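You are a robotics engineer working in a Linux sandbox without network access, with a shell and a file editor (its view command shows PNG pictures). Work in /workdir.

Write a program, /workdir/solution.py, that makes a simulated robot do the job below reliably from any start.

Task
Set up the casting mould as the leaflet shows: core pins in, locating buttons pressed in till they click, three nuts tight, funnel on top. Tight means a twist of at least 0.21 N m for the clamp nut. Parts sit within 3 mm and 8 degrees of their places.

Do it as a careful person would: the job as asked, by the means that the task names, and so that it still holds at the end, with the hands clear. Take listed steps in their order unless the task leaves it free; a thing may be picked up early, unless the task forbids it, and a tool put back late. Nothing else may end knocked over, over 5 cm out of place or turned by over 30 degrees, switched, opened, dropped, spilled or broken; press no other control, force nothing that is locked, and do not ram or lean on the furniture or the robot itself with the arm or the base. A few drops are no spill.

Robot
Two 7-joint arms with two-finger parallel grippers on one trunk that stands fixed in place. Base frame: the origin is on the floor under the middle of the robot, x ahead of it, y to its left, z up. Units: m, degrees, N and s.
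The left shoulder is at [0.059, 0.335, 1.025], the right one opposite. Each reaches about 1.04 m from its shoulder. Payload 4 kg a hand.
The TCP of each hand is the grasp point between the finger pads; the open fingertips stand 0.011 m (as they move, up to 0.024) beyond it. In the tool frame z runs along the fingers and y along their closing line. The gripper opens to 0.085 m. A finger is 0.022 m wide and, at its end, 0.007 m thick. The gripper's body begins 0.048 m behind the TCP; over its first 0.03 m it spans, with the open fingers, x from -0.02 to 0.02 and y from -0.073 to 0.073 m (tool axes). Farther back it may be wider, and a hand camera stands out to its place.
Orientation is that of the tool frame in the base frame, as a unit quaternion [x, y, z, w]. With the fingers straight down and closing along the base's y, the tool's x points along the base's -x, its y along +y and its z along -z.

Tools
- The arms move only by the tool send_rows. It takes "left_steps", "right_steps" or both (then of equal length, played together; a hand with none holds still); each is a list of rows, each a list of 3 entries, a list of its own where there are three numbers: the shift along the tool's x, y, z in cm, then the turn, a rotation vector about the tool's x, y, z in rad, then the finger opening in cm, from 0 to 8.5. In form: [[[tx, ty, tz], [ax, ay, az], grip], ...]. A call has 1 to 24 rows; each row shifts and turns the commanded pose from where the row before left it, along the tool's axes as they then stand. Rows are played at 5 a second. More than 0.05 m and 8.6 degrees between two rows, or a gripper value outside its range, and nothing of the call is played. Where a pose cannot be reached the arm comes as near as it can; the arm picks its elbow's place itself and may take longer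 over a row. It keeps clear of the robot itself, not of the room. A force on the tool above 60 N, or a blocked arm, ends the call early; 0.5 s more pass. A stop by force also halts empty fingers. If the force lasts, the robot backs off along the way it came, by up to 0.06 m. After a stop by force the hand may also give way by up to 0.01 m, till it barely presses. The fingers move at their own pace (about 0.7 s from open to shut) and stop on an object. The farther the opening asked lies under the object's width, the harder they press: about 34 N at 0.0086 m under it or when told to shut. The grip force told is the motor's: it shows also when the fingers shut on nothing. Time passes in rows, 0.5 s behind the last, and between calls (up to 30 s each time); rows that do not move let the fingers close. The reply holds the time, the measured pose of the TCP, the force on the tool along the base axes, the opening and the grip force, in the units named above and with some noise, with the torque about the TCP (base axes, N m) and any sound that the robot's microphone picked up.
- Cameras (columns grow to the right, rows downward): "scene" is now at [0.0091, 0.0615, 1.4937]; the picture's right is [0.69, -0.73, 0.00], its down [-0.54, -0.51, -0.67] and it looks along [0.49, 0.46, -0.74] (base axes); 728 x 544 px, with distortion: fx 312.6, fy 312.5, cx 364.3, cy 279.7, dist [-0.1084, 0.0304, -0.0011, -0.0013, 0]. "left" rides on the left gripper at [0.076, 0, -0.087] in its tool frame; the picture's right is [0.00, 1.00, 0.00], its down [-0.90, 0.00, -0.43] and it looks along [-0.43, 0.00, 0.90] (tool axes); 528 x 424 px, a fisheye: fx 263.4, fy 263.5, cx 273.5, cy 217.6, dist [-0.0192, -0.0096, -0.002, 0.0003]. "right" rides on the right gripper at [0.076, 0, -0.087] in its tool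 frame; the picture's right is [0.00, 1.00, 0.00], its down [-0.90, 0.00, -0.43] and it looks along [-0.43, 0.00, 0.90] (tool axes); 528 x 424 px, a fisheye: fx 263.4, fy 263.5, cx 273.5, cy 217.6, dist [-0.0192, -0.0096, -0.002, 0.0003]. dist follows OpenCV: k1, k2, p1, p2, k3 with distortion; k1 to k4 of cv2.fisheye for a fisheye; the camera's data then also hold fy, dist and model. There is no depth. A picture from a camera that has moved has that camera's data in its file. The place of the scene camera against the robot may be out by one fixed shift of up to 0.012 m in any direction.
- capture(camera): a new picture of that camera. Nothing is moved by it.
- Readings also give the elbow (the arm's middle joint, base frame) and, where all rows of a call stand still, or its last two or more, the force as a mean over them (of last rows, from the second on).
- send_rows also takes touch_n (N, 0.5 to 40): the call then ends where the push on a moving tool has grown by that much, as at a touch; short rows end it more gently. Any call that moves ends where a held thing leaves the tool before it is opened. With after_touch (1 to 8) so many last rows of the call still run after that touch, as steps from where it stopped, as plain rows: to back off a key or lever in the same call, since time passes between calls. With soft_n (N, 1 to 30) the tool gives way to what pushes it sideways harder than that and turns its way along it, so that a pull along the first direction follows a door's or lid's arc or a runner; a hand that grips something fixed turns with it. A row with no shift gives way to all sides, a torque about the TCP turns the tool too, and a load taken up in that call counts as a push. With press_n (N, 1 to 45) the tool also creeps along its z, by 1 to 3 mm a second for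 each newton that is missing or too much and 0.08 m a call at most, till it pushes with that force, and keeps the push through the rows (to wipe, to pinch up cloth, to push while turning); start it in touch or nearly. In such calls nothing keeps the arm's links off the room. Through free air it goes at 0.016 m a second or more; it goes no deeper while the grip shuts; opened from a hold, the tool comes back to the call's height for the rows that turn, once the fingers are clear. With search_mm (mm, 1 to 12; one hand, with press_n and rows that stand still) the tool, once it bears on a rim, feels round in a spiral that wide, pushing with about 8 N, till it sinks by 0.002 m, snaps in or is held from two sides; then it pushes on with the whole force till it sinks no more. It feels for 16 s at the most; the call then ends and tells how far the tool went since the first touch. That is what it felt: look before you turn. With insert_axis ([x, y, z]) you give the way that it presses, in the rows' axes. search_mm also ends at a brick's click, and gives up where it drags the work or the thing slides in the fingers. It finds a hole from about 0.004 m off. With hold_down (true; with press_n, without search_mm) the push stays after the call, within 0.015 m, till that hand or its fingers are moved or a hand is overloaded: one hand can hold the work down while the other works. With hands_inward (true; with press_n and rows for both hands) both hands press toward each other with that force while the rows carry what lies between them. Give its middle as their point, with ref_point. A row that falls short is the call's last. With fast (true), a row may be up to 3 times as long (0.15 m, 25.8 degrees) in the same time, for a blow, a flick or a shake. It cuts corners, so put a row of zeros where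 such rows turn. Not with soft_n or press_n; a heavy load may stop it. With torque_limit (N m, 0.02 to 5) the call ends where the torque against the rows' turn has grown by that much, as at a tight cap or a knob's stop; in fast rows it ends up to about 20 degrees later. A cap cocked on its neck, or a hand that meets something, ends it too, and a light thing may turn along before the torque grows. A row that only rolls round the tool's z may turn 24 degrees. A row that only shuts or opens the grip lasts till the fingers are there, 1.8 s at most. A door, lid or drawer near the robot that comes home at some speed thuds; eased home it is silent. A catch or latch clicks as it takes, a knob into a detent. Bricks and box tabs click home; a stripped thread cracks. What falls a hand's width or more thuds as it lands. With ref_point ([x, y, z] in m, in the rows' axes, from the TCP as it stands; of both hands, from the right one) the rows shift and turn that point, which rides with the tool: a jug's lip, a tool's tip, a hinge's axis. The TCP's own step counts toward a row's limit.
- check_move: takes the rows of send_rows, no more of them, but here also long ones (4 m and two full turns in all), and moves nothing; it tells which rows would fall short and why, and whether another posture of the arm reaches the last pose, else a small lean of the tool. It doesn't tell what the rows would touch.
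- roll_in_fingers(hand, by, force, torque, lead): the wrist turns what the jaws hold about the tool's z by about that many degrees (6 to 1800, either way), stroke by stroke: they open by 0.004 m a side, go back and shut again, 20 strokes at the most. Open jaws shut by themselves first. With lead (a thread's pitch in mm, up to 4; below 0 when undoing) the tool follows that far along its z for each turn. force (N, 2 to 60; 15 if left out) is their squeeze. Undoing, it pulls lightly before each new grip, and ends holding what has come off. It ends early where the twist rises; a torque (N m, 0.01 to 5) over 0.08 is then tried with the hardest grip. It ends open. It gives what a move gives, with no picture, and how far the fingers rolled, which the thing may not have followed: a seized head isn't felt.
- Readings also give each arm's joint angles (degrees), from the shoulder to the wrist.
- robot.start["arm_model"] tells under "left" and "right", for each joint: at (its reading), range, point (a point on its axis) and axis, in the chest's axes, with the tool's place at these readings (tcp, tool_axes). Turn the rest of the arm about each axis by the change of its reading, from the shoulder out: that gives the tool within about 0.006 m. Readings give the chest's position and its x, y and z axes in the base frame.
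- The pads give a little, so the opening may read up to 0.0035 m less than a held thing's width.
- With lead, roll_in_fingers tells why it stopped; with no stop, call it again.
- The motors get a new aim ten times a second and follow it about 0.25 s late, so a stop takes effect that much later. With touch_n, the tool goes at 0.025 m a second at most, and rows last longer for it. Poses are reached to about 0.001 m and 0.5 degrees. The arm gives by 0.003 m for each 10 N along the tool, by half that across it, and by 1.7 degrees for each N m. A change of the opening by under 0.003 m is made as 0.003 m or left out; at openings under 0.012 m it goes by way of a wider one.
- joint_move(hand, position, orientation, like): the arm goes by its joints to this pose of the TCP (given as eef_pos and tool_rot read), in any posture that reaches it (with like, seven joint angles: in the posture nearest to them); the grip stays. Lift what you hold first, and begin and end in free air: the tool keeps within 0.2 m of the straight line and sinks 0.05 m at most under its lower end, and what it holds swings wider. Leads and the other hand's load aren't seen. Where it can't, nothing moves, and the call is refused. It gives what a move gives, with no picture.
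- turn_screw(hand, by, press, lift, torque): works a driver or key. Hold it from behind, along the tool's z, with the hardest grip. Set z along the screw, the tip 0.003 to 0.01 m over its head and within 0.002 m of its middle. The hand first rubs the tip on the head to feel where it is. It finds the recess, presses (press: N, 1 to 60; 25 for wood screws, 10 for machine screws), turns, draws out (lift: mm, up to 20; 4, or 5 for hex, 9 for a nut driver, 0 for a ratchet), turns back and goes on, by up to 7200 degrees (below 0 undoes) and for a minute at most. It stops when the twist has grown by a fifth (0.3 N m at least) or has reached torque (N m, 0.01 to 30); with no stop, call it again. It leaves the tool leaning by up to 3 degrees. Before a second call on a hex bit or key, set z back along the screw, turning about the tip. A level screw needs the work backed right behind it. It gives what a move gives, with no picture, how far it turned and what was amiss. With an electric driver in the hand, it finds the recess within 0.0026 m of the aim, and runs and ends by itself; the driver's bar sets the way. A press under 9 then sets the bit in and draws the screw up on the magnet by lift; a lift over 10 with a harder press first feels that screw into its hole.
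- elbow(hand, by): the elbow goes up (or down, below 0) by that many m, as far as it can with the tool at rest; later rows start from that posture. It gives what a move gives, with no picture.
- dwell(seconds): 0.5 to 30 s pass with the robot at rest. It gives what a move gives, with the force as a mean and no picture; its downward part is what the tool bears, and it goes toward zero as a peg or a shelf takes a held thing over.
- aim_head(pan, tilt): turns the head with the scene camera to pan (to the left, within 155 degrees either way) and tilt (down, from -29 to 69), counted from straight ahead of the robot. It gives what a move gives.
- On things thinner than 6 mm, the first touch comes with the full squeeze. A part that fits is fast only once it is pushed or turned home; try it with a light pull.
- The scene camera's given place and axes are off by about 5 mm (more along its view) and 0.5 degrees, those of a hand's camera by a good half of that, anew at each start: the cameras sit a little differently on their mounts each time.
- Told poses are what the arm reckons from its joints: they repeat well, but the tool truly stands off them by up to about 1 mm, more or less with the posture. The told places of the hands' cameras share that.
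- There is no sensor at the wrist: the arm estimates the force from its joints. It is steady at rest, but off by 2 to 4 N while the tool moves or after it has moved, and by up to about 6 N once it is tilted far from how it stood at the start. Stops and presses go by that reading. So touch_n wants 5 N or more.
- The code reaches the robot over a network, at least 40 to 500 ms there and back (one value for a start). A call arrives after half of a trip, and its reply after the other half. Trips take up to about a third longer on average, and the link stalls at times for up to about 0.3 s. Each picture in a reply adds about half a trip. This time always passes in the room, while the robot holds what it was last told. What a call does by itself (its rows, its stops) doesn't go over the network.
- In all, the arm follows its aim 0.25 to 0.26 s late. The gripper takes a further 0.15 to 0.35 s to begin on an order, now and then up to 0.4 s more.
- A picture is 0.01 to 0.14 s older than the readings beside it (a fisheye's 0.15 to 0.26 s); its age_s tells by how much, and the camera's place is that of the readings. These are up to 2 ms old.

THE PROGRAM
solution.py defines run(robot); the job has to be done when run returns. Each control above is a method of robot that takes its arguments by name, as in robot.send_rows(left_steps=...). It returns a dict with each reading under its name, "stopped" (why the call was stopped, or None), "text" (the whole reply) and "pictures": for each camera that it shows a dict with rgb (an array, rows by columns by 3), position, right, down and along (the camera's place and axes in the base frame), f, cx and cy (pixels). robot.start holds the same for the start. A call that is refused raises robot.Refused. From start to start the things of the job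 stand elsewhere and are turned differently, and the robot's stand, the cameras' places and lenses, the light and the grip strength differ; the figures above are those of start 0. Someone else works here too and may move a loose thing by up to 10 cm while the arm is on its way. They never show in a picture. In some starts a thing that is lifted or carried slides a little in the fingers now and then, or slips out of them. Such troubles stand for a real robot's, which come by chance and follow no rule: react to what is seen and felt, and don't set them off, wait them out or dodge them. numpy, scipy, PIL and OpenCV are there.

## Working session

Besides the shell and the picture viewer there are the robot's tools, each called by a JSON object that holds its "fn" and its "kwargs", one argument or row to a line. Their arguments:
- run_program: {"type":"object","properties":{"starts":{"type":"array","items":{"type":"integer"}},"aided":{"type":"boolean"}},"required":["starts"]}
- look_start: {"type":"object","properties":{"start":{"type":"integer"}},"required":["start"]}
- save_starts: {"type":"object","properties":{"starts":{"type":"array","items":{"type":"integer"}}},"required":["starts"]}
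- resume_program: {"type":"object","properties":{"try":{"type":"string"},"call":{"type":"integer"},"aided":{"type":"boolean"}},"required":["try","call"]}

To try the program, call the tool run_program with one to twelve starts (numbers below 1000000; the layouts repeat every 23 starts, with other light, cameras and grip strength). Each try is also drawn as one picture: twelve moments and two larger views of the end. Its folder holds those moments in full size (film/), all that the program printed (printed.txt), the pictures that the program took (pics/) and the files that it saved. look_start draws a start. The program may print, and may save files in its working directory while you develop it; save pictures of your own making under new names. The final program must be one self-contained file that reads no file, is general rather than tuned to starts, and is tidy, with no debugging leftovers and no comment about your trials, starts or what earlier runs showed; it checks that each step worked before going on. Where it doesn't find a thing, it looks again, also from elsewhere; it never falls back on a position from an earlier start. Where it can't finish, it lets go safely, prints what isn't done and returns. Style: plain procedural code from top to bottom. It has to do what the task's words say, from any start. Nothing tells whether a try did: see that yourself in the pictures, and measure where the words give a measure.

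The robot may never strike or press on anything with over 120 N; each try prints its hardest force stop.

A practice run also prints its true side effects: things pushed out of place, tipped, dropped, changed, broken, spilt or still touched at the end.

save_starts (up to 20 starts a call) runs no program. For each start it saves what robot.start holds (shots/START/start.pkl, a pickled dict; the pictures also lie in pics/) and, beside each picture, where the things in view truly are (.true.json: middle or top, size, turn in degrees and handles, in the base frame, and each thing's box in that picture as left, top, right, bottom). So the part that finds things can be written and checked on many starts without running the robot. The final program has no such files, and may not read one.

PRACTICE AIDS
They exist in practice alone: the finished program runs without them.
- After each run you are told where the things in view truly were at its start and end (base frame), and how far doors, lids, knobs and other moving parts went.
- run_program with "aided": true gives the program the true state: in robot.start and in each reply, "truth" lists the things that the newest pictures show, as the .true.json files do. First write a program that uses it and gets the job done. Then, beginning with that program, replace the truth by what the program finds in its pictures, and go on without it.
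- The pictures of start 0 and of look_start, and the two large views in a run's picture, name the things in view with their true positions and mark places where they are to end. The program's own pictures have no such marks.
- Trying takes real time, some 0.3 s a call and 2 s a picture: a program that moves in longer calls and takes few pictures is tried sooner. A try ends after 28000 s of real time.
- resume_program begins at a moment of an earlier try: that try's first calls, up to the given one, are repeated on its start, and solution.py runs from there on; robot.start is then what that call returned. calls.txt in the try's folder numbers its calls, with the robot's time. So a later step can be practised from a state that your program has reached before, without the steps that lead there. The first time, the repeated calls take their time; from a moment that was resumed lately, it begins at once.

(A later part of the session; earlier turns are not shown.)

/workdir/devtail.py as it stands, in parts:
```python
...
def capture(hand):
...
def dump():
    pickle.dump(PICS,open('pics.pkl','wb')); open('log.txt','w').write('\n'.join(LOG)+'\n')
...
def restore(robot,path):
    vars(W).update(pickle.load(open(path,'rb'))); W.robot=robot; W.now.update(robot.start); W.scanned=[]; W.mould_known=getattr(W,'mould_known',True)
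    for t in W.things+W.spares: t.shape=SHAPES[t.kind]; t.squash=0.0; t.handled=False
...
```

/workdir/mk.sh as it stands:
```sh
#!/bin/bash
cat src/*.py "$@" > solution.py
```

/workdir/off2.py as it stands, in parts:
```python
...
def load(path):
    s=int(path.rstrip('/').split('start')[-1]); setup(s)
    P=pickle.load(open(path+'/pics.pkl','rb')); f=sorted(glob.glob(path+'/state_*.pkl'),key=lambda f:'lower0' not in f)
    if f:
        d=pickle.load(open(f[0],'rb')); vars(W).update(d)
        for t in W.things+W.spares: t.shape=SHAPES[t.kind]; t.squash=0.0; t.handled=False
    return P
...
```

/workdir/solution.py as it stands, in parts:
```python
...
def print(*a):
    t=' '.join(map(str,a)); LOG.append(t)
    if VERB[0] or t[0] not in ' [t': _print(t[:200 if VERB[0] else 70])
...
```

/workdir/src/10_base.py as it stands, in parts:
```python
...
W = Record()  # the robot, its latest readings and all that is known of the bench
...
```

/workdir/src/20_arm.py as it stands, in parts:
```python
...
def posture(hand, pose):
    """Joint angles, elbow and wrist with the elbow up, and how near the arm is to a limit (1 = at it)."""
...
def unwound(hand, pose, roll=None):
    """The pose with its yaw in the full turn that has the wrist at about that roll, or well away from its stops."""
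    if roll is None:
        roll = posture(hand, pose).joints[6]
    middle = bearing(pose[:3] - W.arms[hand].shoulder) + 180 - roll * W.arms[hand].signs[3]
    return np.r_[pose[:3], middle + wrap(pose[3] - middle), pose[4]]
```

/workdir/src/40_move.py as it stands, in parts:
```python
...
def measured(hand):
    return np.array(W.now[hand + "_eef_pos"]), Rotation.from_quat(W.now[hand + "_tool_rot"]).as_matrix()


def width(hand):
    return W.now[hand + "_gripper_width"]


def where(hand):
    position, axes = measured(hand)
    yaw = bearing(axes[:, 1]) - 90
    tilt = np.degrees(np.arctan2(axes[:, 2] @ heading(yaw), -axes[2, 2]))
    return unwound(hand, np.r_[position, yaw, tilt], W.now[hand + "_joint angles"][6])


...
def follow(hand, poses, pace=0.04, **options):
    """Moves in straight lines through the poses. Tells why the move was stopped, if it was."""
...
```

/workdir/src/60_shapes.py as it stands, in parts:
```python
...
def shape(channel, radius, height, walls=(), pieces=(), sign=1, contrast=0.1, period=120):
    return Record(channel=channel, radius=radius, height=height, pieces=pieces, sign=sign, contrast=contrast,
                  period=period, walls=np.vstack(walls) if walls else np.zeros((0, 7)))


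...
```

```bash
cd /workdir && cat src/85_handle* src/90_main*
```

```text
# ---------------------------------------------------------------- picking and placing

def carried(hand):
    """The held part, moved to where the hand now has it."""
    held = W.arms[hand].held
    update(held.thing, as_held(held, *measured(hand)))
    return held.thing


def fit_held_ring(thing, view, frame, give):
    """Fits a ring in the fingers, which squash it if it is rubber; give is 0 while it still lies on the bench."""
    freedom = [0.003, 0.003, 0.003 * give, 3 * give, 3 * give, 4, 0.03 * rubber(thing)]
    starts = [moved(thing, 0, frame @ np.radians([0, pitch * give, turn]), view.tool[0])
              for pitch in (0, -10, 10) for turn in (0, -8, 8)]
    best = max((refine(start, [view], freedom, frame=frame, ranges=FAR) for start in starts), key=lambda trial: trial.score)
    return refine(best, [view], freedom, frame=frame)


def look_in_hand(hand, view):
    """Takes from the picture how the part lies in the fingers, if it has slid or turned there. Tells whether it is seen."""
    thing, frame = carried(hand), turn_z(where(hand)[3])
    before = search(thing, [view], 0.0004, 0.0004)
    if ring(thing):
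        found = fit_held_ring(thing, view, frame, 1)
    else:
        trials = {(sag, pitch): search(moved(thing, -0.001 * sag * UP, np.radians(pitch) * frame[:, 1]), [view], 0.0004, 0.0004)
                  for sag in range(-2, 9) for pitch in range(-18, 19, 3)}
        found = trials[max(trials, key=lambda key: trials[key].score - 0.01 * abs(key[0]) - 0.004 * abs(key[1]))]
    note("slid", found, before)
    if convincing(found) and found.score > before.score + (0.03 if ring(thing) else 0.1):
        update(thing, found)
        W.arms[hand].held = in_hand(thing, *measured(hand))
    return convincing(found)


def rise(hand, by=HOVER):
    pose = shifted(where(hand), by * UP)
    if follow(hand, [pose], pace=0.012):
        follow(hand, [pose], pace=0.012)


def shut(hand, thing, breadth):
    """Shuts the fingers on the part. Of a rubber one it tells, from two forces, at what opening they just hold it."""
    if not rubber(thing):
        set_opening(hand, 0)
        return 0
    set_opening(hand, breadth - 0.004)
    light = W.now[hand + "_grip_force"]
    set_opening(hand, 0)
    return breadth - 0.004 + 0.0086 * (light - 4.5) / max(W.now[hand + "_grip_force"], 15)


def pick(thing, grip):
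    """Takes the part and lifts it a little."""
    hand, arm, hiding = grip.hand, W.arms[grip.hand], solids_among(others(thing))
    arm.opening = grip.opening
    travel(hand, shifted(grip.pose, HOVER * UP))
    view = balance(capture(hand))
    found = refine(search(thing, [view], 0.002, 0.0005, solids=hiding), [view], [0.002, 0.002, 0, 0, 0, 2 * ring(thing)], hiding)
    note("hover", found, thing)
    if not convincing(found):
        raise Trouble("the %s is no longer where it was" % thing.kind)
    update(thing, moved(found, 0.6 * small(thing) * (thing.position - found.position)))
    pose = unwound(hand, grasp(thing, grip.choice)[0])
    if follow(hand, [shifted(pose, 0.02 * UP), pose], pace=0.005, touch_n=8):
        raise Trouble("the fingers met something on their way down to the %s" % thing.kind)
    settle(hand, pose)
    grip.eased = shut(hand, thing, grip.width)
    position, axes = measured(hand)
    if ring(thing):
        found = fit_held_ring(thing, balance(capture(hand)), turn_z(pose[3]), 0)
    else:
        found = moved(thing, axes[:, 1] * ((position - middle(thing)) @ axes[:, 1]))
    note("hand", found, thing)
    give = 0.012 if lying(thing) or ring(thing) else 0.005
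    if not max(grip.width - give, 0.005) < width(hand) < grip.width + 0.004 or (ring(thing) and not convincing(found)):
        set_opening(hand, grip.opening)
        raise Trouble("the fingers did not get the %s" % thing.kind)
    update(thing, found)
    arm.held, arm.grip, grip.pose, W.things = in_hand(thing, position, axes), grip, pose, others(thing)
    rise(hand, 0.02)


def let_go(hand):
    arm, thing = W.arms[hand], carried(hand)
    set_opening(hand, arm.grip.opening)
    arm.held, thing.squash, thing.handled = None, 0.0, True
    W.things.append(thing)
    rise(hand)


def set_down(hand, pose):
    """Lowers the held part onto what is under it at that pose of the hand, and lets go."""
    pose = unwound(hand, pose)
    travel(hand, shifted(pose, 0.02 * UP))
    follow(hand, [shifted(pose, 0.003 * UP), shifted(pose, -0.0005 * UP)], pace=0.003, touch_n=8)
    let_go(hand)


def move_on_bench(thing, move):
    pick(thing, move.grip)
    hand = move.grip.hand
    if move.goal == "stand":
        set_down(hand, upright_pose(W.arms[hand].held, move.place, move.yaw))
    else:
        set_down(hand, laying_pose(move.grip, move.place, move.yaw))


def make_room(thing):
    """Moves aside the loose part that is nearest to one that no hand can get at."""
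    near = [(distances(middle(thing)[None] * [1, 1, 0], solids_of(other))[0], k) for k, other in enumerate(W.things)
            if other is not thing and other.kind in STEPS and not other.seated]
    for distance, k in sorted(near)[:1]:
        other = seek(W.things[k]) if distance < 0.04 else None
        move = other and plan_to_bench("lay" if lying(other) else "stand", other, grips(other))
        if move:
            return move_on_bench(other, move)
    raise Trouble("no hand can take the %s" % thing.kind)


def host_of(seat):
    """The part of the mould whose holes or studs the seat belongs to."""
    return the({"pin": "lower", "button": "lower", "funnel": "plate"}.get(seat.kind, "table"))


def refit_mould(host, views):
    """Corrects the mould's place by what the pictures show of one of its parts. Tells whether that was there."""
    hiding = solids_among(others(host, the("table")))
    found = refine(search(host, views, 0.002, 0.0005, solids=hiding), views, [0.002, 0.002, 0, 0, 0, 1], hiding)
    note("mould", found, host)
    W.mould_known = convincing(found)
    if W.mould_known:
        update(host, found)
    return W.mould_known


def find_mould(host):
    """Fixes the place of the mould by two close pictures; if it is not there, looks around for it first."""
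    hand = nearest_hand(host.position)
    for _ in range(2):
        views = [look_at(hand, host)]
        views.append(look_at(hand, host, views))
        if refit_mould(host, views):
            return
        top, views = [thing for thing in mould() if thing.shape.period][-1], look_around(host.position)
        shifts = level_grid([0.02, 0.02], 0, 0.1, 0.04).reshape(-1, 3)
        found = max((fit(moved(top, shift), views, 0.022, []) for shift in shifts), key=lambda trial: trial.score)
        if convincing(found):
            update(top, found)
    raise Trouble("the mould is not found")


def highest_hole(thing):
    """The level of the ring's underside at the highest of its holes for the studs."""
    return thing.position[2] + (STUD_CIRCLE * heading(THIRDS) @ thing.axes[2]).max()


def slip_over_studs(hand, yaw):
    """Lowers the held ring over the studs. Where it lands on one, it is tried a little to one side.

    The holes of a squashed rubber ring do not match the studs, so the grip is eased as it comes to their tips;
    from there the ring may glide down ahead of the fingers.
    """
    arm = W.arms[hand]
    seat = seat_of(arm.held.thing.kind)
    guide = guide_length(seat)
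    for ahead, aside, turn in ((0, 0, 0), (0, 0, 0), (0, 1, 0), (0, -1, 0), (1, 0, 0), (-1, 0, 0), (0, 0, 1), (0, 0, -1)):
        seen = look_in_hand(hand, balance(capture(hand)))
        if not seen or abs(carried(hand).axes[:, 2] @ measured(hand)[1][:, 1]) > np.radians(3):
            raise Trouble("the %s lies askew in the fingers" % seat.kind)
        aim = moved(seat, turn_z(yaw) @ [0.001 * ahead, 0.001 * aside, 0], 0.014 * turn * UP)
        pose = unwound(hand, seating_pose(arm.held, aim, yaw))
        settle(hand, shifted(pose, (guide + 0.004) * UP))
        follow(hand, [shifted(pose, guide * UP)], pace=0.002)
        note("over", carried(hand), seat)
        set_opening(hand, arm.grip.eased)
        note("eased", hand)
        follow(hand, [shifted(pose, (guide - 0.01) * UP)], pace=0.001, touch_n=10)
        note("eased", hand)
        note("down", carried(hand).position[2] - seat.position[2])
        if look_in_hand(hand, balance(capture(hand))) and highest_hole(carried(hand)) < W.top + STUD_TOP - 0.005:
            follow(hand, [shifted(pose, -0.0005 * UP)], pace=0.003, touch_n=10)
            note("eased", hand)
            note("down", carried(hand).position[2] - seat.position[2])
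            return
        set_opening(hand, 0)
        if width(hand) < 0.005:
            return
        rise(hand, 0.018)
    W.mould_known = False
    raise Trouble("the %s does not go over the studs" % seat.kind)


def lower_into_seat(hand, index, yaw):
    """Lowers the held part into its hole or onto its stud. Where it lands on an edge, it is tried a little to one side."""
    kind = W.arms[hand].held.thing.kind
    for attempt, (ahead, aside) in enumerate(((0, 0), (0, 0), (1, 0), (-1, 0), (0, 1), (0, -1))):
        view = balance(capture(hand))
        if attempt:
            look_in_hand(hand, view)
        if not refit_mould(host_of(seat_of(kind)), [view]):
            raise Trouble("the mould is not where it was")
        seat = moved(seat_of(kind, index), turn_z(yaw) @ [0.0018 * ahead, 0.0013 * aside, 0])
        pose, guide = unwound(hand, seating_pose(W.arms[hand].held, seat, yaw)), guide_length(seat)
        settle(hand, shifted(pose, (guide + 0.006) * UP))
        note("over", carried(hand), seat)
        follow(hand, [shifted(pose, -0.008 * UP)], pace=0.002, touch_n=7)
        note("down", carried(hand).position[2] - seat.position[2])
        if carried(hand).position[2] - seat.position[2] < 0.65 * guide:
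            return
        rise(hand, 0.014)
    W.mould_known = False
    raise Trouble("the %s does not go in" % kind)


def put_in(thing, index, move):
    """Takes the part to its seat. A ring hides the studs, so the hand first looks at them from where it will bring it."""
    hand, seat = move.grip.hand, seat_of(thing.kind, index)
    if ring(thing):
        travel(hand, shifted(seating_pose(move.grip.held, seat, move.yaw), (guide_length(seat) + 0.025) * UP))
        if not refit_mould(host_of(seat), [balance(capture(hand))]):
            raise Trouble("the mould is not where it was")
    pick(thing, move.grip)
    W.seat_tried = True
    travel(hand, shifted(seating_pose(W.arms[hand].held, seat, move.yaw), (guide_length(seat) + 0.014) * UP))
    if ring(thing):
        slip_over_studs(hand, move.yaw)
    else:
        lower_into_seat(hand, index, move.yaw)
    if thing.kind == "button" and "snap" not in W.sounds:
        follow(hand, [shifted(where(hand), -0.012 * UP)], pace=0.002, touch_n=12)
    let_go(hand)
    thing.astray = True


def find_in_seat(seat):
    """The part as the pictures show it in its seat or on the way into it, or None."""
    hand, views = nearest_hand(seat.position), []
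    hiding = solids_of(the("lower")) if small(seat) else ()
    highest = {"pin": 0.005, "button": 0.005, "funnel": 0.008, "nut": 0.012}.get(seat.kind, guide_length(seat) - 0.005)
    W.things.append(seat)
    try:
        for _ in range(2):
            views.append(look_at(hand, seat, views))
            lifts = np.arange(-0.002, highest + 0.008, 0.008 if ring(seat) else 0.001)
            trials = [search(moved(seat, lift * UP), views, 0.001, 0.0005, solids=hiding) for lift in lifts]
            if ring(seat):
                trials = [refine(trial, views, [0.001, 0.001, 0.005, 3, 3, 1], ranges=FAR) for trial in trials]
            found = max(trials, key=lambda trial: trial.score)
            note("sits", found, seat)
            in_line = gap(found.position, seat.position) < 0.004 and -0.005 < found.position[2] - seat.position[2] < highest
            if in_line and convincing(found):
                return found
        return None
    finally:
        W.things = others(seat)


def from_above_pose(seat, level, opening):
    """A hand and its pose with the fingers straight down and their tips at that level over the seat."""
    around = around_seat(seat, *[thing for thing in mould() if gap(thing.position, seat.position) < 0.005])
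    poses = [(hand, unwound(hand, with_tip_at(seat.position + level * UP, yaw, 0, opening)))
             for hand in W.hands for yaw in range(0, 360, 15)]
    return min(poses, key=lambda item: rating(*item, opening, HOVER, around) + 0.3 * effort(where(item[0]), item[1]))


def press_home(button):
    """Presses the button with the shut fingertips till it clicks, or is felt to be all the way down."""
    hand, pose = from_above_pose(button, button.shape.height, 0)
    W.arms[hand].opening = 0
    for force in (15, 25, 35):
        travel(hand, shifted(pose, 0.012 * UP))
        follow(hand, [shifted(pose, -0.012 * UP)], pace=0.002, touch_n=force)
        height = where(hand)[2] - pose[2]
        note("down", height)
        rise(hand, 0.025)
        if "snap" in W.sounds or (force == 35 and abs(height) < 0.001):
            return
    W.seat_tried = False
    raise Trouble("the button does not click")


def press_down(thing, seat):
    """Presses a ring that has stuck on the studs down with the shut fingertips, on its high side."""
    for _ in range(4):
        if thing is None:
            break
        if highest_hole(thing) < seat.position[2] + 0.003:
            return
        spot = thing.position + 0.025 * heading(bearing(-thing.axes[:, 2]))
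        hand, pose = from_above_pose(part(thing.kind, spot), thing.shape.height, 0)
        W.arms[hand].opening = 0
        travel(hand, shifted(pose, 0.015 * UP))
        follow(hand, [shifted(pose, (seat.position[2] - spot[2] - 0.003) * UP)], pace=0.003, touch_n=15)
        rise(hand, 0.06)
        thing = find_in_seat(seat)
    raise Trouble("the %s does not go down the studs" % seat.kind)


def tighten(nut):
    """Runs the nut down its thread till the wrist feels the twist; a lesser one is asked if the fingers slip."""
    opening = 0.044
    hand, pose = from_above_pose(nut, 0.005, opening)
    W.arms[hand].opening = opening
    travel(hand, shifted(pose, HOVER * UP))
    for torque in (0.3, 0.3, 0.3, 0.3, 0.3, 0.27, 0.25):
        settle(hand, pose)
        reply = call("roll_in_fingers", hand=hand, by=720, force=15, torque=torque, lead=1.25)
        note("roll", reply)
        W.arms[hand].command = measured(hand)
        if "twist at the wrist rose" in reply["text"]:
            return rise(hand)
    raise Trouble("the nut does not get tight")


# ---------------------------------------------------------------- the job

def feel_bench():
    """Takes the bench's exact height from a light touch of the shut fingertips on a free spot."""
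    table = the("table")
    for spot in list(free_spots(part("pin", table.position), nearest_hand(table.position)))[:3]:
        hand, pose = from_above_pose(part("pin", spot), 0, 0)
        W.arms[hand].opening = 0
        with suppress(Trouble):
            travel(hand, shifted(pose, 0.015 * UP))
            touched = follow(hand, [shifted(pose, -0.015 * UP)], pace=0.002, touch_n=6)
            error = where(hand)[2] - pose[2]
            rise(hand)
            note("felt", error)
            if touched and abs(error) < 0.005:
                W.top += error
                for thing in W.things + W.spares:
                    thing.position[2] += error
                return


def survey():
    """Sets the hand cameras right and finds the bench and everything on it."""
    W.middle = find_station()
    W.top, W.bench, W.things = W.middle[2], None, []
    nearest, other = sorted(HANDS, key=lambda hand: gap(W.arms[hand].shoulder, W.middle))
    W.hands = [nearest, other] if gap(W.arms[other].shoulder, W.middle) < 0.85 else [nearest]
    views = [view for hand in W.hands for view in overview(hand)]
    W.middle = np.median([disc for disc in map(red_disc, views) if disc is not None] or [W.middle], axis=0)
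    W.top = W.middle[2]
    calibrate([balance(view) for view in views], 0.0015, 0.018)
    calibrate(views, 0.0014, 0.008)
    away = bearing(W.middle) - 90
    yaw = away + wrap(yaw_of(find_rack(views)) - away, 180)
    foot = find_leaflet(views, yaw)
    find_bench(views, foot, yaw)
    views += scan()
    calibrate(views, 0.0014, 0.008)
    find_bench(views, foot, yaw)
    W.things = [find_rack(W.scanned)]
    take_stock(W.scanned)
    feel_bench()
    calibrate(views, 0.0011, 0.003, 0.00005)


def recover():
    """Frees the hands after a trouble: a part still held is put back, one that slipped is to be looked for."""
    for hand in W.hands:
        arm = W.arms[hand]
        arm.command = measured(hand)
        with suppress(Trouble):
            if arm.held:
                set_opening(hand, 0)
            rise(hand, max(W.top + STUD_TOP + HOVER - where(hand)[2], 0))
            if arm.held:
                set_down(hand, arm.grip.pose)
        if arm.held:
            drop(hand)
            set_opening(hand, arm.grip.opening)
            rise(hand)


def install(kind, index):
    """Brings one part into its seat and makes it fast there."""
    W.sounds, W.seat_tried = "", False
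    for _ in range(16):
        try:
            if not W.mould_known:
                find_mould(host_of(seat_of(kind)))
            seat = seat_of(kind, index)
            found = W.seat_tried and find_in_seat(seat)
            if found:
                W.things = [thing for thing in W.things if not (thing.kind == kind and thing.astray)]
                if ring(seat):
                    press_down(found, seat)
                if kind == "button" and "snap" not in W.sounds:
                    press_home(seat)
                if kind == "nut":
                    tighten(seat)
                W.things.append(seat)
                return
            W.seat_tried = False
            thing = fetch(kind)
            move = plan(thing, seat)
            note("plan", thing, move)
            thing.failures += 1
            if move is None:
                make_room(thing)
            elif move.goal == "seat":
                put_in(thing, index, move)
            else:
                move_on_bench(thing, move)
            thing.failures -= 1
        except Trouble as trouble:
            print("%s %d: %s" % (kind, index + 1, trouble))
            recover()
    raise Trouble("the %s could not be put in" % kind)


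def run(robot):
    W.robot, W.now, W.sounds, W.chance = robot, dict(robot.start), "", np.random.default_rng(0)
    W.bench, W.things, W.hands, W.scanned, W.mould_known = None, [], [], [], False
    W.arms = {hand: read_arm(hand) for hand in HANDS}
    steps = [(kind, index) for kind, count in STEPS.items() for index in range(count)]
    try:
        for hand in HANDS:
            swing_to(hand, rest_pose(hand))
        survey()
        while steps:
            install(*steps[0])
            steps.pop(0)
        print("The mould is set up.")
    except Trouble as trouble:
        print("Not done: %s (%s)" % (", ".join("%s %d" % (kind, index + 1) for kind, index in steps), trouble))
    for hand in W.hands:
        with suppress(Trouble):
            go(hand, rest_pose(hand))
```

{"fn": "resume_program", "kwargs": {
  "try": "035_start24",
  "call": 527,
  "aided": true
}}

```text
start 24: the program ran to its end; ended at 1106 s after 9 calls; force stops 1, the hardest at 60 N; side effects: none; picture: runs/036_start24/film.png
truly, at the start (base frame, m): mould table middle [0.39, -0.535, 0.907], turned 180.0 degrees; lower mould half middle [0.56, -0.435, 0.878], turned -160.0 degrees; core pin middle [0.759, -0.408, 0.882], turned 125.0 degrees; core pin middle [0.273, -0.516, 0.882], turned 97.0 degrees; core pin middle [0.247, -0.388, 0.882], turned -159.0 degrees; upper mould half middle [0.57, -0.613, 0.878], turned 165.0 degrees; clamp plate middle [0.778, -0.555, 0.874], turned -119.0 degrees; pouring funnel middle [0.304, -0.694, 0.893], turned -89.0 degrees; locating button middle [0.692, -0.435, 0.877], turned -77.0 degrees; locating button middle [0.242, -0.444, 0.877], turned -144.0 degrees; locating button middle [0.281, -0.45, 0.877], turned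 -90.0 degrees; clamp nut middle [0.42, -0.653, 0.877], turned -180.0 degrees; clamp nut middle [0.289, -0.408, 0.877], turned 178.0 degrees; clamp nut middle [0.343, -0.839, 0.877], turned 74.0 degrees
truly, at the end (base frame, m): mould table middle [0.39, -0.535, 0.907], turned -180.0 degrees; lower mould half middle [0.39, -0.535, 0.892], turned 60.0 degrees; core pin middle [0.39, -0.5, 0.903], turned 96.0 degrees; core pin middle [0.359, -0.553, 0.903], turned -173.0 degrees; core pin middle [0.422, -0.553, 0.903], turned 96.0 degrees; upper mould half middle [0.39, -0.534, 0.908], turned 180.0 degrees; clamp plate middle [0.379, -0.529, 0.92], turned 60.0 degrees; pouring funnel middle [0.304, -0.694, 0.893], turned -89.0 degrees; locating button middle [0.356, -0.516, 0.903], turned -73.0 degrees; locating button middle [0.424, -0.516, 0.903], turned 62.0 degrees; locating button middle [0.39, -0.574, 0.903], turned -172.0 degrees; clamp nut middle [0.445, -0.503, 0.931], turned -119.0 degrees; clamp nut middle [0.289, -0.408, 0.877], turned 178.0 degrees; clamp nut middle [0.343, -0.839, 0.877], turned 74.0 degrees; leaflet middle [0.6, -0.801, 1.003], turned 180.0 degrees; top drawer middle [0.53, -0.543, 0.738], slid to 0.0 (shut 0.0, open 0.445)
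truly, parts that move: top drawer slides from 0 (shut) to 445 (open) mm: 0 at the start, 0 to 0 on the way, 0 at the end; second drawer slides from 0 (shut) to 445 (open) mm: 0 at the start, 0 to 0 on the way, 0 at the end
q [-4.5, 19.6, 26.9, 95.7, -9.3, 67.2, -19.0]
  p-1 way r 445 -503 987 y127 t0 > 296 -756 997 y120 t-20 > 315 -791 927 y120 t-20 t=1090.1
  p0 way r 315 -791 928 y120 t-20 > 292 -752 963 y-0 t10 > 340 -839 933 y-0 t10 t=1095.8
  p0 elbow q3 23 [-0.8 -0.3  0.9] ['right hand out of reach, approached as far as the arm can: row 1'] t=1100.9
  p0 elbow q3 20 [-0.4 -0.2  0.8] ['right hand out of reach, approached as far as the arm can: row 1'] t=1104.9
   ! 9 send_rows None stopped in row 5 (right hand): the force on the tool passed its limit at 60 N (the readings are from after the stop); the commanded pose is now the measured one
the right hand did not get there: stopped in row 5 (right hand): the force on the tool passed its limit at 60 N (the readings are from after the stop); the commanded pose is now the measured one
```

View /workdir/runs/036_start24/film.png

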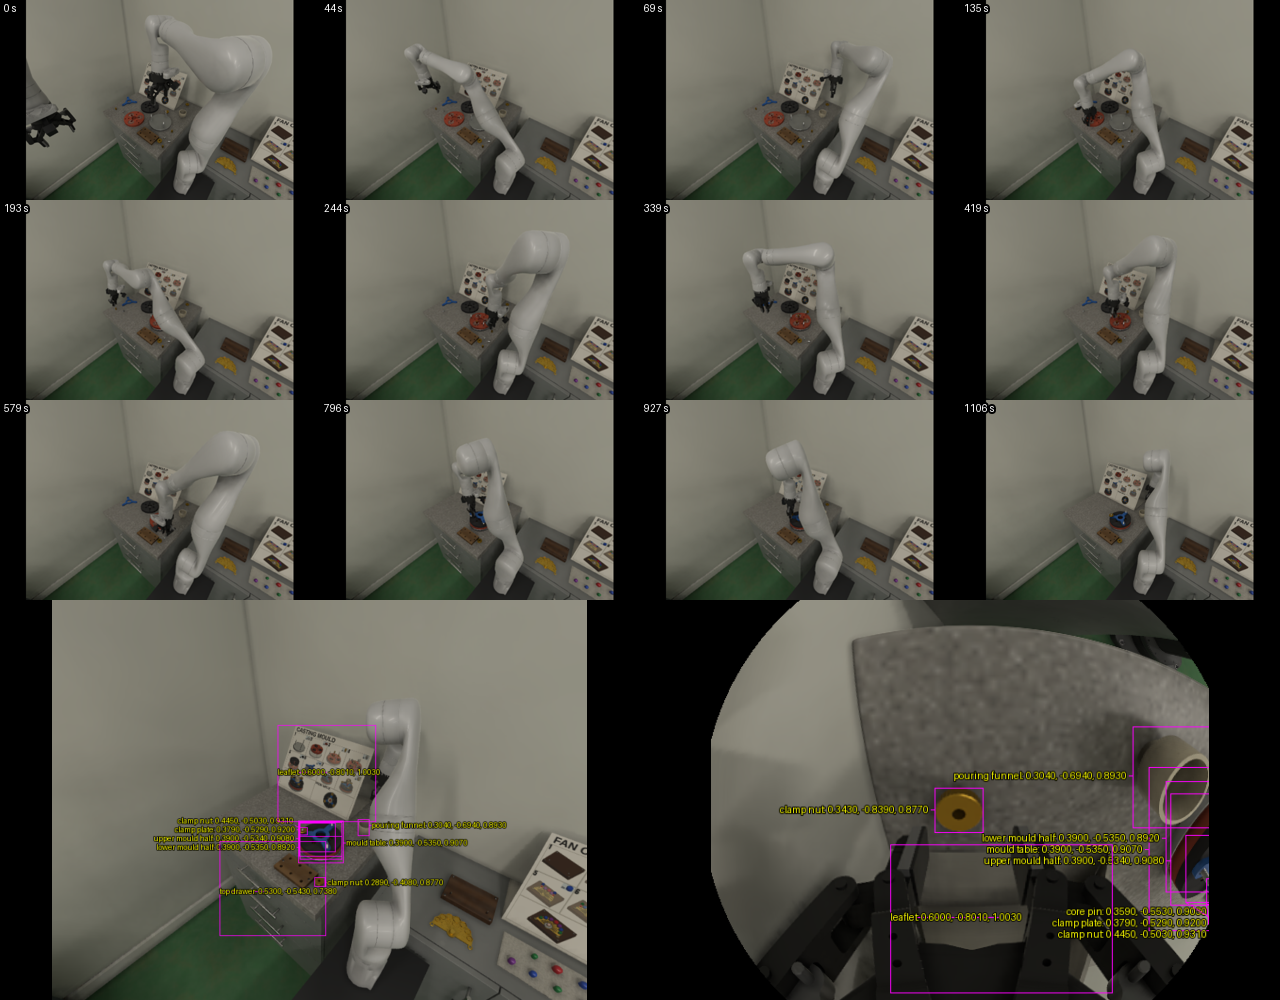

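```bash
cd /workdir && tail -15 runs/036_start24/calls.txt | cut -c1-400; cat runs/036_start24/printed.txt | cut -c1-300; grep -n "nut\|met some" runs/035_start24/log.txt | cut -c1-200 | head -40
```

```text
522 1000.4 s send_rows
523 1060.5 s roll_in_fingers
524 1061.8 s send_rows
525 1087.3 s roll_in_fingers
526 1088.9 s send_rows
527 1090.1 s dwell
528 1093.0 s send_rows
529 1094.6 s send_rows
530 1095.8 s dwell
531 1095.9 s capture
532 1099.0 s send_rows
533 1100.9 s elbow
534 1103.5 s send_rows
535 1104.9 s elbow
536 1106.4 s send_rows
q [-4.5, 19.6, 26.9, 95.7, -9.3, 67.2, -19.0]
  p-1 way r 445 -503 987 y127 t0 > 296 -756 997 y120 t-20 > 315 -791 927 y120 t-20 t=1090.1
  p0 way r 315 -791 928 y120 t-20 > 292 -752 963 y-0 t10 > 340 -839 933 y-0 t10 t=1095.8
  p0 elbow q3 23 [-0.8 -0.3  0.9] ['right hand out of reach, approached as far as the arm can: row 1'] t=1100.9
  p0 elbow q3 20 [-0.4 -0.2  0.8] ['right hand out of reach, approached as far as the arm can: row 1'] t=1104.9
   ! 9 send_rows None stopped in row 5 (right hand): the force on the tool passed its limit at 60 N (the readings are from after the stop); the commanded pose is now the measured one
the right hand did not get there: stopped in row 5 (right hand): the force on the tool passed its limit at 60 N (the readings are from after the stop); the commanded pose is now the measured onegrep: runs/035_start24/log.txt: No such file or directory
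```

```bash
cd /workdir && ls runs/036_start24 runs/036_start24/film | head -40; cat off2.py; cat > t_a.py <<'E'
import pickle,numpy as np
import solution as S
d=pickle.load(open('runs/035_start24/state_nut1.pkl','rb'))
print(d['bench'],d['top']); print(d['arms']['right'].shoulder,d['arms']['right'].lengths)
E
python t_a.py; grep -n "met some\|nut 2" runs/035_start24/printed.txt | head
```

```text
runs/036_start24:
calls.txt
film
film.png
log.txt
pics
pics.pkl
printed.txt
solution.py

runs/036_start24/film:
00_0s.png
01_44s.png
02_69s.png
03_135s.png
04_193s.png
05_244s.png
06_339s.png
07_419s.png
08_579s.png
09_796s.png
10_927s.png
11_1106s.png
from off import *
def load(path):
    s=int(path.rstrip('/').split('start')[-1]); setup(s)
    P=pickle.load(open(path+'/pics.pkl','rb')); f=sorted(glob.glob(path+'/state_*.pkl'),key=lambda f:'lower0' not in f)
    if f:
        d=pickle.load(open(f[0],'rb')); vars(W).update(d)
        for t in W.things+W.spares: t.shape=SHAPES[t.kind]; t.squash=0.0; t.handled=False
    return P
def V(P,k,state=True):
    c=dict(P[k]); c['rgb']=cv2.imdecode(c['rgb'],1)
    if state:
        W.top=c['top']; W.arms[c['hand']].camera_fix=c['fix']; W.things=[]
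        for kind,p,a,s in c['things']:
            t=part(kind,p,a); t.seated=s; W.things.append(t)
    v=mv(c); v.c=c; return v
namespace(centre=array([ 0.5, -0.6,  0.9]), yaw=np.float64(-180.08862970116974), half=array([0.3, 0.3]), leaflet=(np.float64(-0.2814220259560462), np.float64(0.13857797404395378), np.float64(0.09686485502562225))) 0.8702856688959921
[ 0.1 -0.3  1. ] [np.float64(0.4208019605467636), np.float64(0.3144344128749269), np.float64(0.30950008077543373)]
127:nut 2: the fingers met something on their way down to the nut
141:nut 3: the fingers met something on their way down to the nut
```

```bash
cd /workdir && cat > e20.py <<'E'

def run(robot):
    restore(robot,'/workdir/runs/035_start24/state_nut1.pkl'); VERB[0]=1; hand='right'
    np.set_printoptions(precision=3)
    print(W.bench.centre,W.bench.half)
    print(robot.start['text'][:1500])
    a=W.arms[hand]; a.command=measured(hand); a.opening=width(hand)
    for p in ([0.32,-0.80,0.99,0,10],[0.34,-0.83,0.96,0,10],[0.34,-0.839,0.933,0,10],[0.34,-0.839,0.90,0,10]):
        p=unwound(hand,np.array(p,float))
        r=follow(hand,[p],pace=0.004,touch_n=10)
        print(r,where(hand),W.now['right_contact_force'],W.now['right_torque'],W.now['right_joint angles'],W.now['right_elbow'],posture(hand,where(hand)))
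E
./mk.sh devtail.py e20.py
```

```text
(no output)
```

{"fn": "resume_program", "kwargs": {
  "try": "036_start24",
  "call": 535,
  "aided": true
}}

```text
start 24: the program ran to its end; ended at 1116 s after 4 calls; force stops 0; side effects: none; picture: runs/037_start24/film.png
truly, at the start (base frame, m): mould table middle [0.39, -0.535, 0.907], turned 180.0 degrees; lower mould half middle [0.56, -0.435, 0.878], turned -160.0 degrees; core pin middle [0.759, -0.408, 0.882], turned 125.0 degrees; core pin middle [0.273, -0.516, 0.882], turned 97.0 degrees; core pin middle [0.247, -0.388, 0.882], turned -159.0 degrees; upper mould half middle [0.57, -0.613, 0.878], turned 165.0 degrees; clamp plate middle [0.778, -0.555, 0.874], turned -119.0 degrees; pouring funnel middle [0.304, -0.694, 0.893], turned -89.0 degrees; locating button middle [0.692, -0.435, 0.877], turned -77.0 degrees; locating button middle [0.242, -0.444, 0.877], turned -144.0 degrees; locating button middle [0.281, -0.45, 0.877], turned -90.0 degrees; clamp nut middle [0.42, -0.653, 0.877], turned -180.0 degrees; clamp nut middle [0.289, -0.408, 0.877], turned 178.0 degrees; clamp nut middle [0.343, -0.839, 0.877], turned 74.0 degrees
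truly, at the end (base frame, m): mould table middle [0.39, -0.535, 0.907], turned -180.0 degrees; lower mould half middle [0.39, -0.535, 0.892], turned 60.0 degrees; core pin middle [0.359, -0.553, 0.903], turned -173.0 degrees; upper mould half middle [0.39, -0.534, 0.908], turned 180.0 degrees; clamp plate middle [0.379, -0.529, 0.92], turned 60.0 degrees; pouring funnel middle [0.304, -0.694, 0.893], turned -89.0 degrees; clamp nut middle [0.445, -0.503, 0.931], turned -119.0 degrees; clamp nut middle [0.289, -0.408, 0.877], turned 178.0 degrees; clamp nut middle [0.343, -0.839, 0.877], turned 74.0 degrees; leaflet middle [0.6, -0.801, 1.003], turned 180.0 degrees; top drawer middle [0.53, -0.543, 0.738], slid to 0.0 (shut 0.0, open 0.445)
truly, parts that move: top drawer slides from 0 (shut) to 445 (open) mm: 0 at the start, 0 to 0 on the way, 0 at the end; second drawer slides from 0 (shut) to 445 (open) mm: 0 at the start, 0 to 0 on the way, 0 at the end
[ 0.529 -0.609  0.87 ] [0.304 0.294]
time: 1104.9
left_eef_pos: [0.3357, 0.5614, 1.2252]
left_tool_rot: [0.086, 0.996, 0.001, 0.002]
left_contact_force: [1.4, -1.7, 0.8]
left_torque: [0.47, 0.24, -0.15]
left_gripper_width: 0.0853
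left_gr
None [ 0.321 -0.8    0.99  -0.114  9.87 ] [1.0, 1.6, 1.7] [-0.22, 0.4, -0.03] [-54.5, 30.9, 20.0, 77.3, -20.7, 71.2, -102.2] [0.1819, -0.5111, 1.3851] namespace(joints=array([ -66.185,   30.438,    0.
None [ 0.341 -0.83   0.96  -0.114  9.984] [0.1, 0.5, 3.9] [-0.04, 0.11, 0.04] [-55.1, 37.0, 19.5, 72.3, -22.4, 70.3, -102.3] [0.201, -0.5421, 1.3602] namespace(joints=array([ -65.58 ,   36.48 ,    0. 
stopped in row 8 (right hand): the force on the tool changed by as much as was asked; the commanded pose now lies on the row's line, as far along as the tool got [ 0.341 -0.834  0.943 -0.308  9.988] [
stopped in row 3 (right hand): the force on the tool changed by as much as was asked; the commanded pose now lies on the row's line, as far along as the tool got [ 0.341 -0.834  0.943 -0.165 10.1  ] [
```

```bash
cd /workdir && tail -3 runs/037_start24/log.txt | cut -c100-700; python - <<'E'
import pickle,numpy as np,cv2
P=pickle.load(open('/workdir/runs/036_start24/pics.pkl','rb'))
print(len(P),P[0]['pose'])
cv2.imwrite('/workdir/v/a.png',cv2.imdecode(P[0]['rgb'],1)[...,::-1])
E
ls runs/037_start24/film; python - <<'E'
import cv2,glob
a=cv2.imread(sorted(glob.glob('/workdir/runs/037_start24/film/*'))[-1]); print(a.shape)
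b=cv2.imread('/workdir/v/a.png')
import numpy as np
H=max(a.shape[0],b.shape[0]); o=np.zeros((H,a.shape[1]+b.shape[1],3),np.uint8); o[:a.shape[0],:a.shape[1]]=a; o[:b.shape[0],a.shape[1]:]=b
cv2.imwrite('/workdir/v/a.png',o)
E
```

```text
1 [  0.3146      -0.7913       0.9277     119.68063216 -19.86399874]
00_1089s.png
01_1089s.png
02_1089s.png
03_1089s.png
04_1089s.png
05_1089s.png
06_1116s.png
07_1116s.png
08_1116s.png
09_1116s.png
10_1116s.png
11_1116s.png
(400, 640, 3)tail: cannot open 'runs/037_start24/log.txt' for reading: No such file or directory
```

View /workdir/v/a.png

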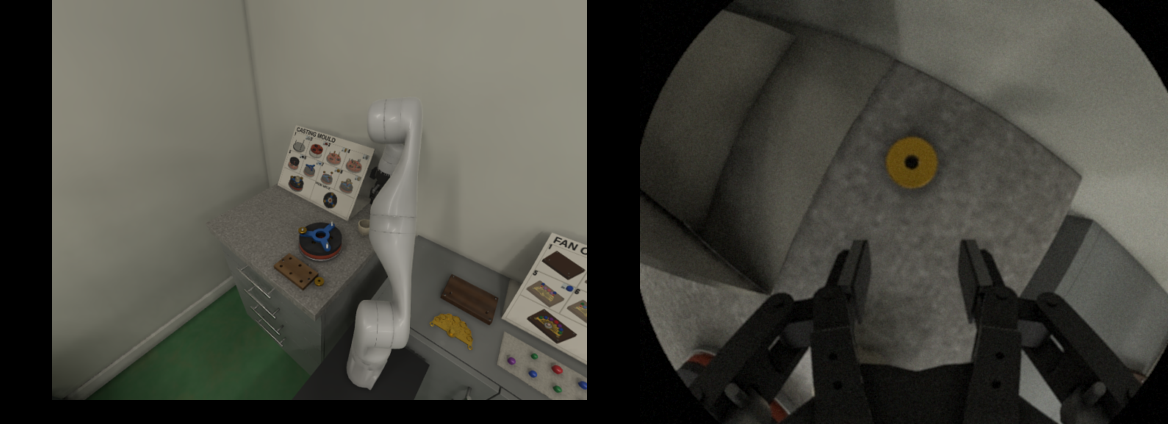

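```bash
cd /workdir && cat > e20.py <<'E'

def run(robot):
    restore(robot,'/workdir/runs/035_start24/state_nut1.pkl'); VERB[0]=1; hand='right'
    np.set_printoptions(precision=3)
    a=W.arms[hand]; a.command=measured(hand); a.opening=width(hand)
    for yaw,x in ((0,0.34),(0,0.33),(30,0.34),(-30,0.34)):
      for p in ([0.32,-0.80,0.99,yaw,10],[x,-0.839,0.98,yaw,10],[x,-0.839,0.90,yaw,10]):
        p=unwound(hand,np.array(p,float))
        r=follow(hand,[p],pace=0.004,touch_n=12)
        if r: break
      print(r and r[:20],where(hand),W.now['right_contact_force'],W.now['right_torque'],W.now['right_elbow'],width(hand))
      if yaw==0 and x==0.34: capture(hand)
    dump()
E
./mk.sh devtail.py e20.py
```

```text
(no output)
```

{"fn": "resume_program", "kwargs": {
  "try": "036_start24",
  "call": 535,
  "aided": true
}}

```text
start 24: the program ran to its end; ended at 1148 s after 13 calls; force stops 0; side effects: none; picture: runs/038_start24/film.png
truly, at the start (base frame, m): mould table middle [0.39, -0.535, 0.907], turned 180.0 degrees; lower mould half middle [0.56, -0.435, 0.878], turned -160.0 degrees; core pin middle [0.759, -0.408, 0.882], turned 125.0 degrees; core pin middle [0.273, -0.516, 0.882], turned 97.0 degrees; core pin middle [0.247, -0.388, 0.882], turned -159.0 degrees; upper mould half middle [0.57, -0.613, 0.878], turned 165.0 degrees; clamp plate middle [0.778, -0.555, 0.874], turned -119.0 degrees; pouring funnel middle [0.304, -0.694, 0.893], turned -89.0 degrees; locating button middle [0.692, -0.435, 0.877], turned -77.0 degrees; locating button middle [0.242, -0.444, 0.877], turned -144.0 degrees; locating button middle [0.281, -0.45, 0.877], turned -90.0 degrees; clamp nut middle [0.42, -0.653, 0.877], turned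 -180.0 degrees; clamp nut middle [0.289, -0.408, 0.877], turned 178.0 degrees; clamp nut middle [0.343, -0.839, 0.877], turned 74.0 degrees
truly, at the end (base frame, m): mould table middle [0.39, -0.535, 0.907], turned -180.0 degrees; lower mould half middle [0.39, -0.535, 0.892], turned 60.0 degrees; upper mould half middle [0.39, -0.534, 0.908], turned 180.0 degrees; clamp plate middle [0.379, -0.529, 0.92], turned 60.0 degrees; pouring funnel middle [0.304, -0.694, 0.893], turned -89.0 degrees; clamp nut middle [0.445, -0.503, 0.931], turned -119.0 degrees; clamp nut middle [0.289, -0.408, 0.877], turned 178.0 degrees; clamp nut middle [0.343, -0.839, 0.877], turned 74.0 degrees; leaflet middle [0.6, -0.801, 1.003], turned 180.0 degrees; top drawer middle [0.53, -0.543, 0.738], slid to 0.0 (shut 0.0, open 0.445)
truly, parts that move: top drawer slides from 0 (shut) to 445 (open) mm: 0 at the start, 0 to 0 on the way, 0 at the end
stopped in row 14 (r [ 0.339 -0.834  0.981 -0.528 10.217] [0.6, 0.6, 3.4] [-0.04, 0.18, 0.03] [0.1971, -0.538, 1.3639] 0.0452
stopped in row 12 (r [ 0.328 -0.833  0.981 -0.134  9.87 ] [0.3, 1.8, 3.0] [-0.25, 0.28, -0.2] [0.1941, -0.539, 1.365] 0.0452
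stopped in row 8 (ri [ 0.33  -0.819  0.984 28.707  9.956] [0.5, -0.6, 2.9] [0.21, 0.06, 0.03] [0.183, -0.548, 1.3629] 0.0452
None [  0.34   -0.838   0.9   -29.525  10.129] [-0.3, -1.4, 2.9] [0.34, 0.12, 0.2] [0.232, -0.5388, 1.347] 0.0452
```

```bash
cd /workdir && ls -t t_*.py | head -5; for f in $(ls -t t_*.py | sed -n 2,4p); do echo "== $f"; cat $f; done; cat off.py; cat t_plan.py; cat ed.py; ls runs | tail -20
```

```text
t_a.py
t_x.py
t_v.py
t_u.py
t_w.py
== t_x.py
from off2 import *
for run,k,xy in (('035_start26',52,(.4857,-.1722)),('035_start41',61,(.478,-.184)),('035_start24',51,(.692,-.435)),('035_start37',58,(.435,-.123))):
    P=load('runs/'+run); v=V(P,k); hand='right'; W.chance=np.random.default_rng(0)
    t=min(those('button'),key=lambda t:gap(t.position,xy)); seat=seat_of('button',1); m=plan(t,seat); print(m.grip.choice,m.yaw,np.array(m.place))
    W.things=others(t); W.arms[hand].held=m.grip.held; W.now[hand+'_gripper_width']=0.0129
    start=unwound(hand,shifted(m.grip.pose,0.02*UP)); goal=unwound(hand,shifted(upright_pose(m.grip.held,m.place,m.yaw),0.02*UP))
    print(np.array([start]+find_way(hand,start,goal,balls_of(hand),solids()))*[1e3,1e3,1e3,1,1]); W.arms[hand].held=None
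    print([t['centre'] for c in P[k+1:k+3] for t in c['truth'] if t['name']=='locating button'])
print(W.bench)
== t_v.py
from off2 import *
np.set_printoptions(suppress=True,linewidth=200,precision=1)
for run,kind,ks in (('029_start1','lower',range(16,23)),('029_start1','upper',(88,89)),('029_start22','upper',range(99,105))):
    P=load('runs/'+run)
    for k in ks:
        v=V(P,k); c=v.c; tcp,ax=c['tool']
        if c['held']:
            kind,p,a=c['held']; t=part(kind,tcp+ax@p,ax@a)
            t=part(kind,t.position,turn_z(yaw_of(t)))
        else:
            t=the(kind)
        fr=turn_z(c['pose'][3]); f=fit_held_ring(t,v,fr,1)
        print(run[4:],kind,k,'%.2f'%f.score,'sq %.1f'%(f.squash*100),'w %.1f'%(c['width']*1000),'in hand',(middle(f)-tcp)@fr*1000,'turn',np.degrees(Rotation.from_matrix(f.axes@t.axes.T).as_rotvec())@fr,'yaw %.1f'%wrap(yaw_of(f)-c['pose'][3],120))
== t_u.py
from off2 import *
ims=[]
P=load('runs/029_start1')
for k in (92,93,94,95,96,97):
    v=V(P,k); c=v.c
    if c['held']:
        kind,p,a=c['held']; t=part(kind,c['tool'][0]+c['tool'][1]@p,c['tool'][1]@a)
    else:
        t=the('plate') if those('plate') else the('upper')
    e=outline(t,v); im=show(v.rgb)
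    for p in e.pixels: cv2.circle(im,(int(round(p[0])),int(round(p[1]))),1,(0,255,0),-1)
    ims.append(im); print(k,c['tag'],c['width'],c['pose'],[x for x in c['truth'] if x['name']==NAMES['plate']])
cv2.imwrite('v/a.png',grid(ims,3))
import pickle,glob,time,sys
exec(''.join(open(f).read() for f in sorted(glob.glob('/workdir/src/*.py'))))
def setup(start):
    d=pickle.load(open(f'/workdir/shots/{start%23}/start.pkl','rb'))
    W.__dict__.clear(); W.robot=Record(start=d); W.now=dict(d); W.arms={h:read_arm(h) for h in HANDS}
def true(P,name):
    out={}
    for c in P:
        for t in c.get('truth') or []:
            if t['name']==name: out[tuple(t['centre'])]=t
    return list(out.values())
def mv(c): return balance(make_view(c,c['hand'],c['tool'],c['width']))
def grid(ims,cols):
    ims=list(ims)
    while len(ims)%cols: ims.append(ims[0]*0)
    return np.vstack([np.hstack(ims[i:i+cols]) for i in range(0,len(ims),cols)])
def show(im): return np.clip(im[...,::-1]*110,0,255).astype(np.uint8).copy()
np.set_printoptions(suppress=True,linewidth=200,precision=2)
NAMES={'table':'mould table','lower':'lower mould half','upper':'upper mould half','plate':'clamp plate','funnel':'pouring funnel','nut':'clamp nut','pin':'core pin','button':'locating button'}
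def tpart(kind,t,top=0.87):
    c=np.array(t['centre'])
    if t['tilt']>45:
        ax=turn_z(t["yaw"]+180)@turn_y(90); return part(kind,np.r_[c[:2],top+0.0065]-ax[:,2]*SHAPES[kind].height/2,ax)
    return part(kind,np.r_[c[:2],top+t['foot_top_z'][0]-0.87],turn_z(t['yaw']+90))
def draw(thing,view,size=300,solids=(),half=None):
    e=outline(thing,view,solids); c=project(view,middle(thing)); 
    if not len(e.pixels): return np.zeros((size,size,3),np.uint8)
    half=half or np.abs(e.pixels-c).max()*1.15+5; k=size/2/half
    M=np.array([[k,0,size/2-k*c[0]],[0,k,size/2-k*c[1]]])
    im=cv2.warpAffine(show(view.rgb),M,(size,size),flags=cv2.INTER_CUBIC)
    for p in e.pixels@M[:,:2].T+M[:,2]:
        if 0<=p[0]<size-1 and 0<=p[1]<size-1: im[int(round(p[1])),int(round(p[0]))]=(0,255,0)
    cv2.putText(im,'%.2f'%thing.score,(3,14),0,0.5,(0,255,255))
    return im
def loadrun(path,last=True):
    s=int(path.rstrip('/').split('start')[-1]); setup(s)
    P=pickle.load(open(path+'/pics.pkl','rb')); W.top=P[-1]['top']; W.bench=None; W.things=[]
    W.middle=np.array(true(P,'lower mould half')[0]['centre'])
    f=glob.glob(path+'/state_a.pkl')
    if f:
        d=pickle.load(open(f[0],'rb')); W.bench=d['bench']; W.things=d['things']; W.hands=d['hands']
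        for t in W.things: t.shape=SHAPES[t.kind]; t.squash=0.0; t.handled=False
    for c in P:
        if c['fix'] is not None: W.arms[c['hand']].camera_fix=c['fix']
    if glob.glob(path+'/cal.pkl'):
        W.top,f=pickle.load(open(path+'/cal.pkl','rb'))
        for h in f: W.arms[h].camera_fix=f[h]
    V=[mv(c) for c in P]
    for v,c in zip(V,P): v.tag=c['tag']; v.c=c
    return P,V
from off import *
import json
def world(s):
    setup(s); T={}
    for f in glob.glob(f'/workdir/shots/{s}/pics/*.true.json'):
        for t in json.load(open(f))['things']: T[(t['name'],tuple(t['centre']))]=t
    W.things=[]; W.top=0.87; W.chance=np.random.default_rng(0)
    for k,n in NAMES.items():
        for t in T.values():
            if t['name']==n:
                p=tpart(k,t)
                if k=='plate': p.position+=0.0135*heading(t['yaw']-90)
                W.things.append(p)
                if k=='table': yaw=t['yaw']
    yaw,o=min(((-90,(0.535,0.39)),(180,(0.39,-0.535)),(-135,(0.619,-0.138))),key=lambda a:gap(a[1],the('table').position)); o=np.r_[o,0.87]
    R=turn_z(yaw); W.middle=o
    W.bench=Record(centre=o+R@[-0.14,0.065,0],yaw=yaw,half=np.array([0.3,0.29]),leaflet=(-0.28,0.14,0.109))
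    W.things.append(part('rack',o+R@[0.016,-0.143,0],R))
    W.hands=[h for h in HANDS if gap(W.arms[h].shoulder,the('lower').position)<0.85]
    return R,o
def do(t,p,seat):
    pose={'seat':lambda:seating_pose(p.grip.held,seat,p.yaw),'stand':lambda:upright_pose(p.grip.held,p.place,p.yaw),'lay':lambda:laying_pose(p.grip,p.place,p.yaw)}[p.goal]()
    print('%s%s%d%s(%.1f)'%(p.grip.hand[0].upper(),p.goal[:2],p.grip.pose[4],'/%d'%p.grip.choice[0] if p.goal=='lay' else 'a'*bool(p.grip.choice[3]),p.cost),end=' ')
    n=as_held(p.grip.held,pose[:3],tool_axes(pose)); t.position,t.axes=n.position,n.axes
if __name__=='__main__':
  for s in map(int,sys.argv[1:]):
    R,o=world(s); print('==',s,len(W.hands),end=' ')
    t0=time.time()
    for kind in STEPS:
        for i,t in enumerate([t for t in W.things if t.kind==kind]):
            seat=seat_of(kind,i); print('|',kind[:3],end=' ') if i==0 else print(',',end='')
            for n in range(5):
                p=plan(t,seat)
                if p is None: print('FAIL',((t.position-o)@R*1000)[:2],end=' '); break
                do(t,p,seat)
                if p.goal=='seat': break
            t.position,t.axes,t.seated=seat.position,seat.axes,True
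    print('%.0fs'%(time.time()-t0),flush=True)
def sub(f,a,b):
    f='/workdir/src/'+f+'.py'; s=open(f).read(); assert a in s,(f,a); open(f,'w').write(s.replace(a,b))
def between(f,a,b,new):
    f='/workdir/src/'+f+'.py'; s=open(f).read(); i=s.index(a); j=s.index(b,i) if b else len(s); old=s[i:j]; open(f,'w').write(s[:i]+new+s[j:]); return old
030_start22
030_start3
030_start9
031_start22
032_start22
033_start22
034_start22
035_start23
035_start24
035_start25
035_start26
035_start28
035_start31
035_start32
035_start34
035_start37
035_start41
036_start24
037_start24
038_start24
```

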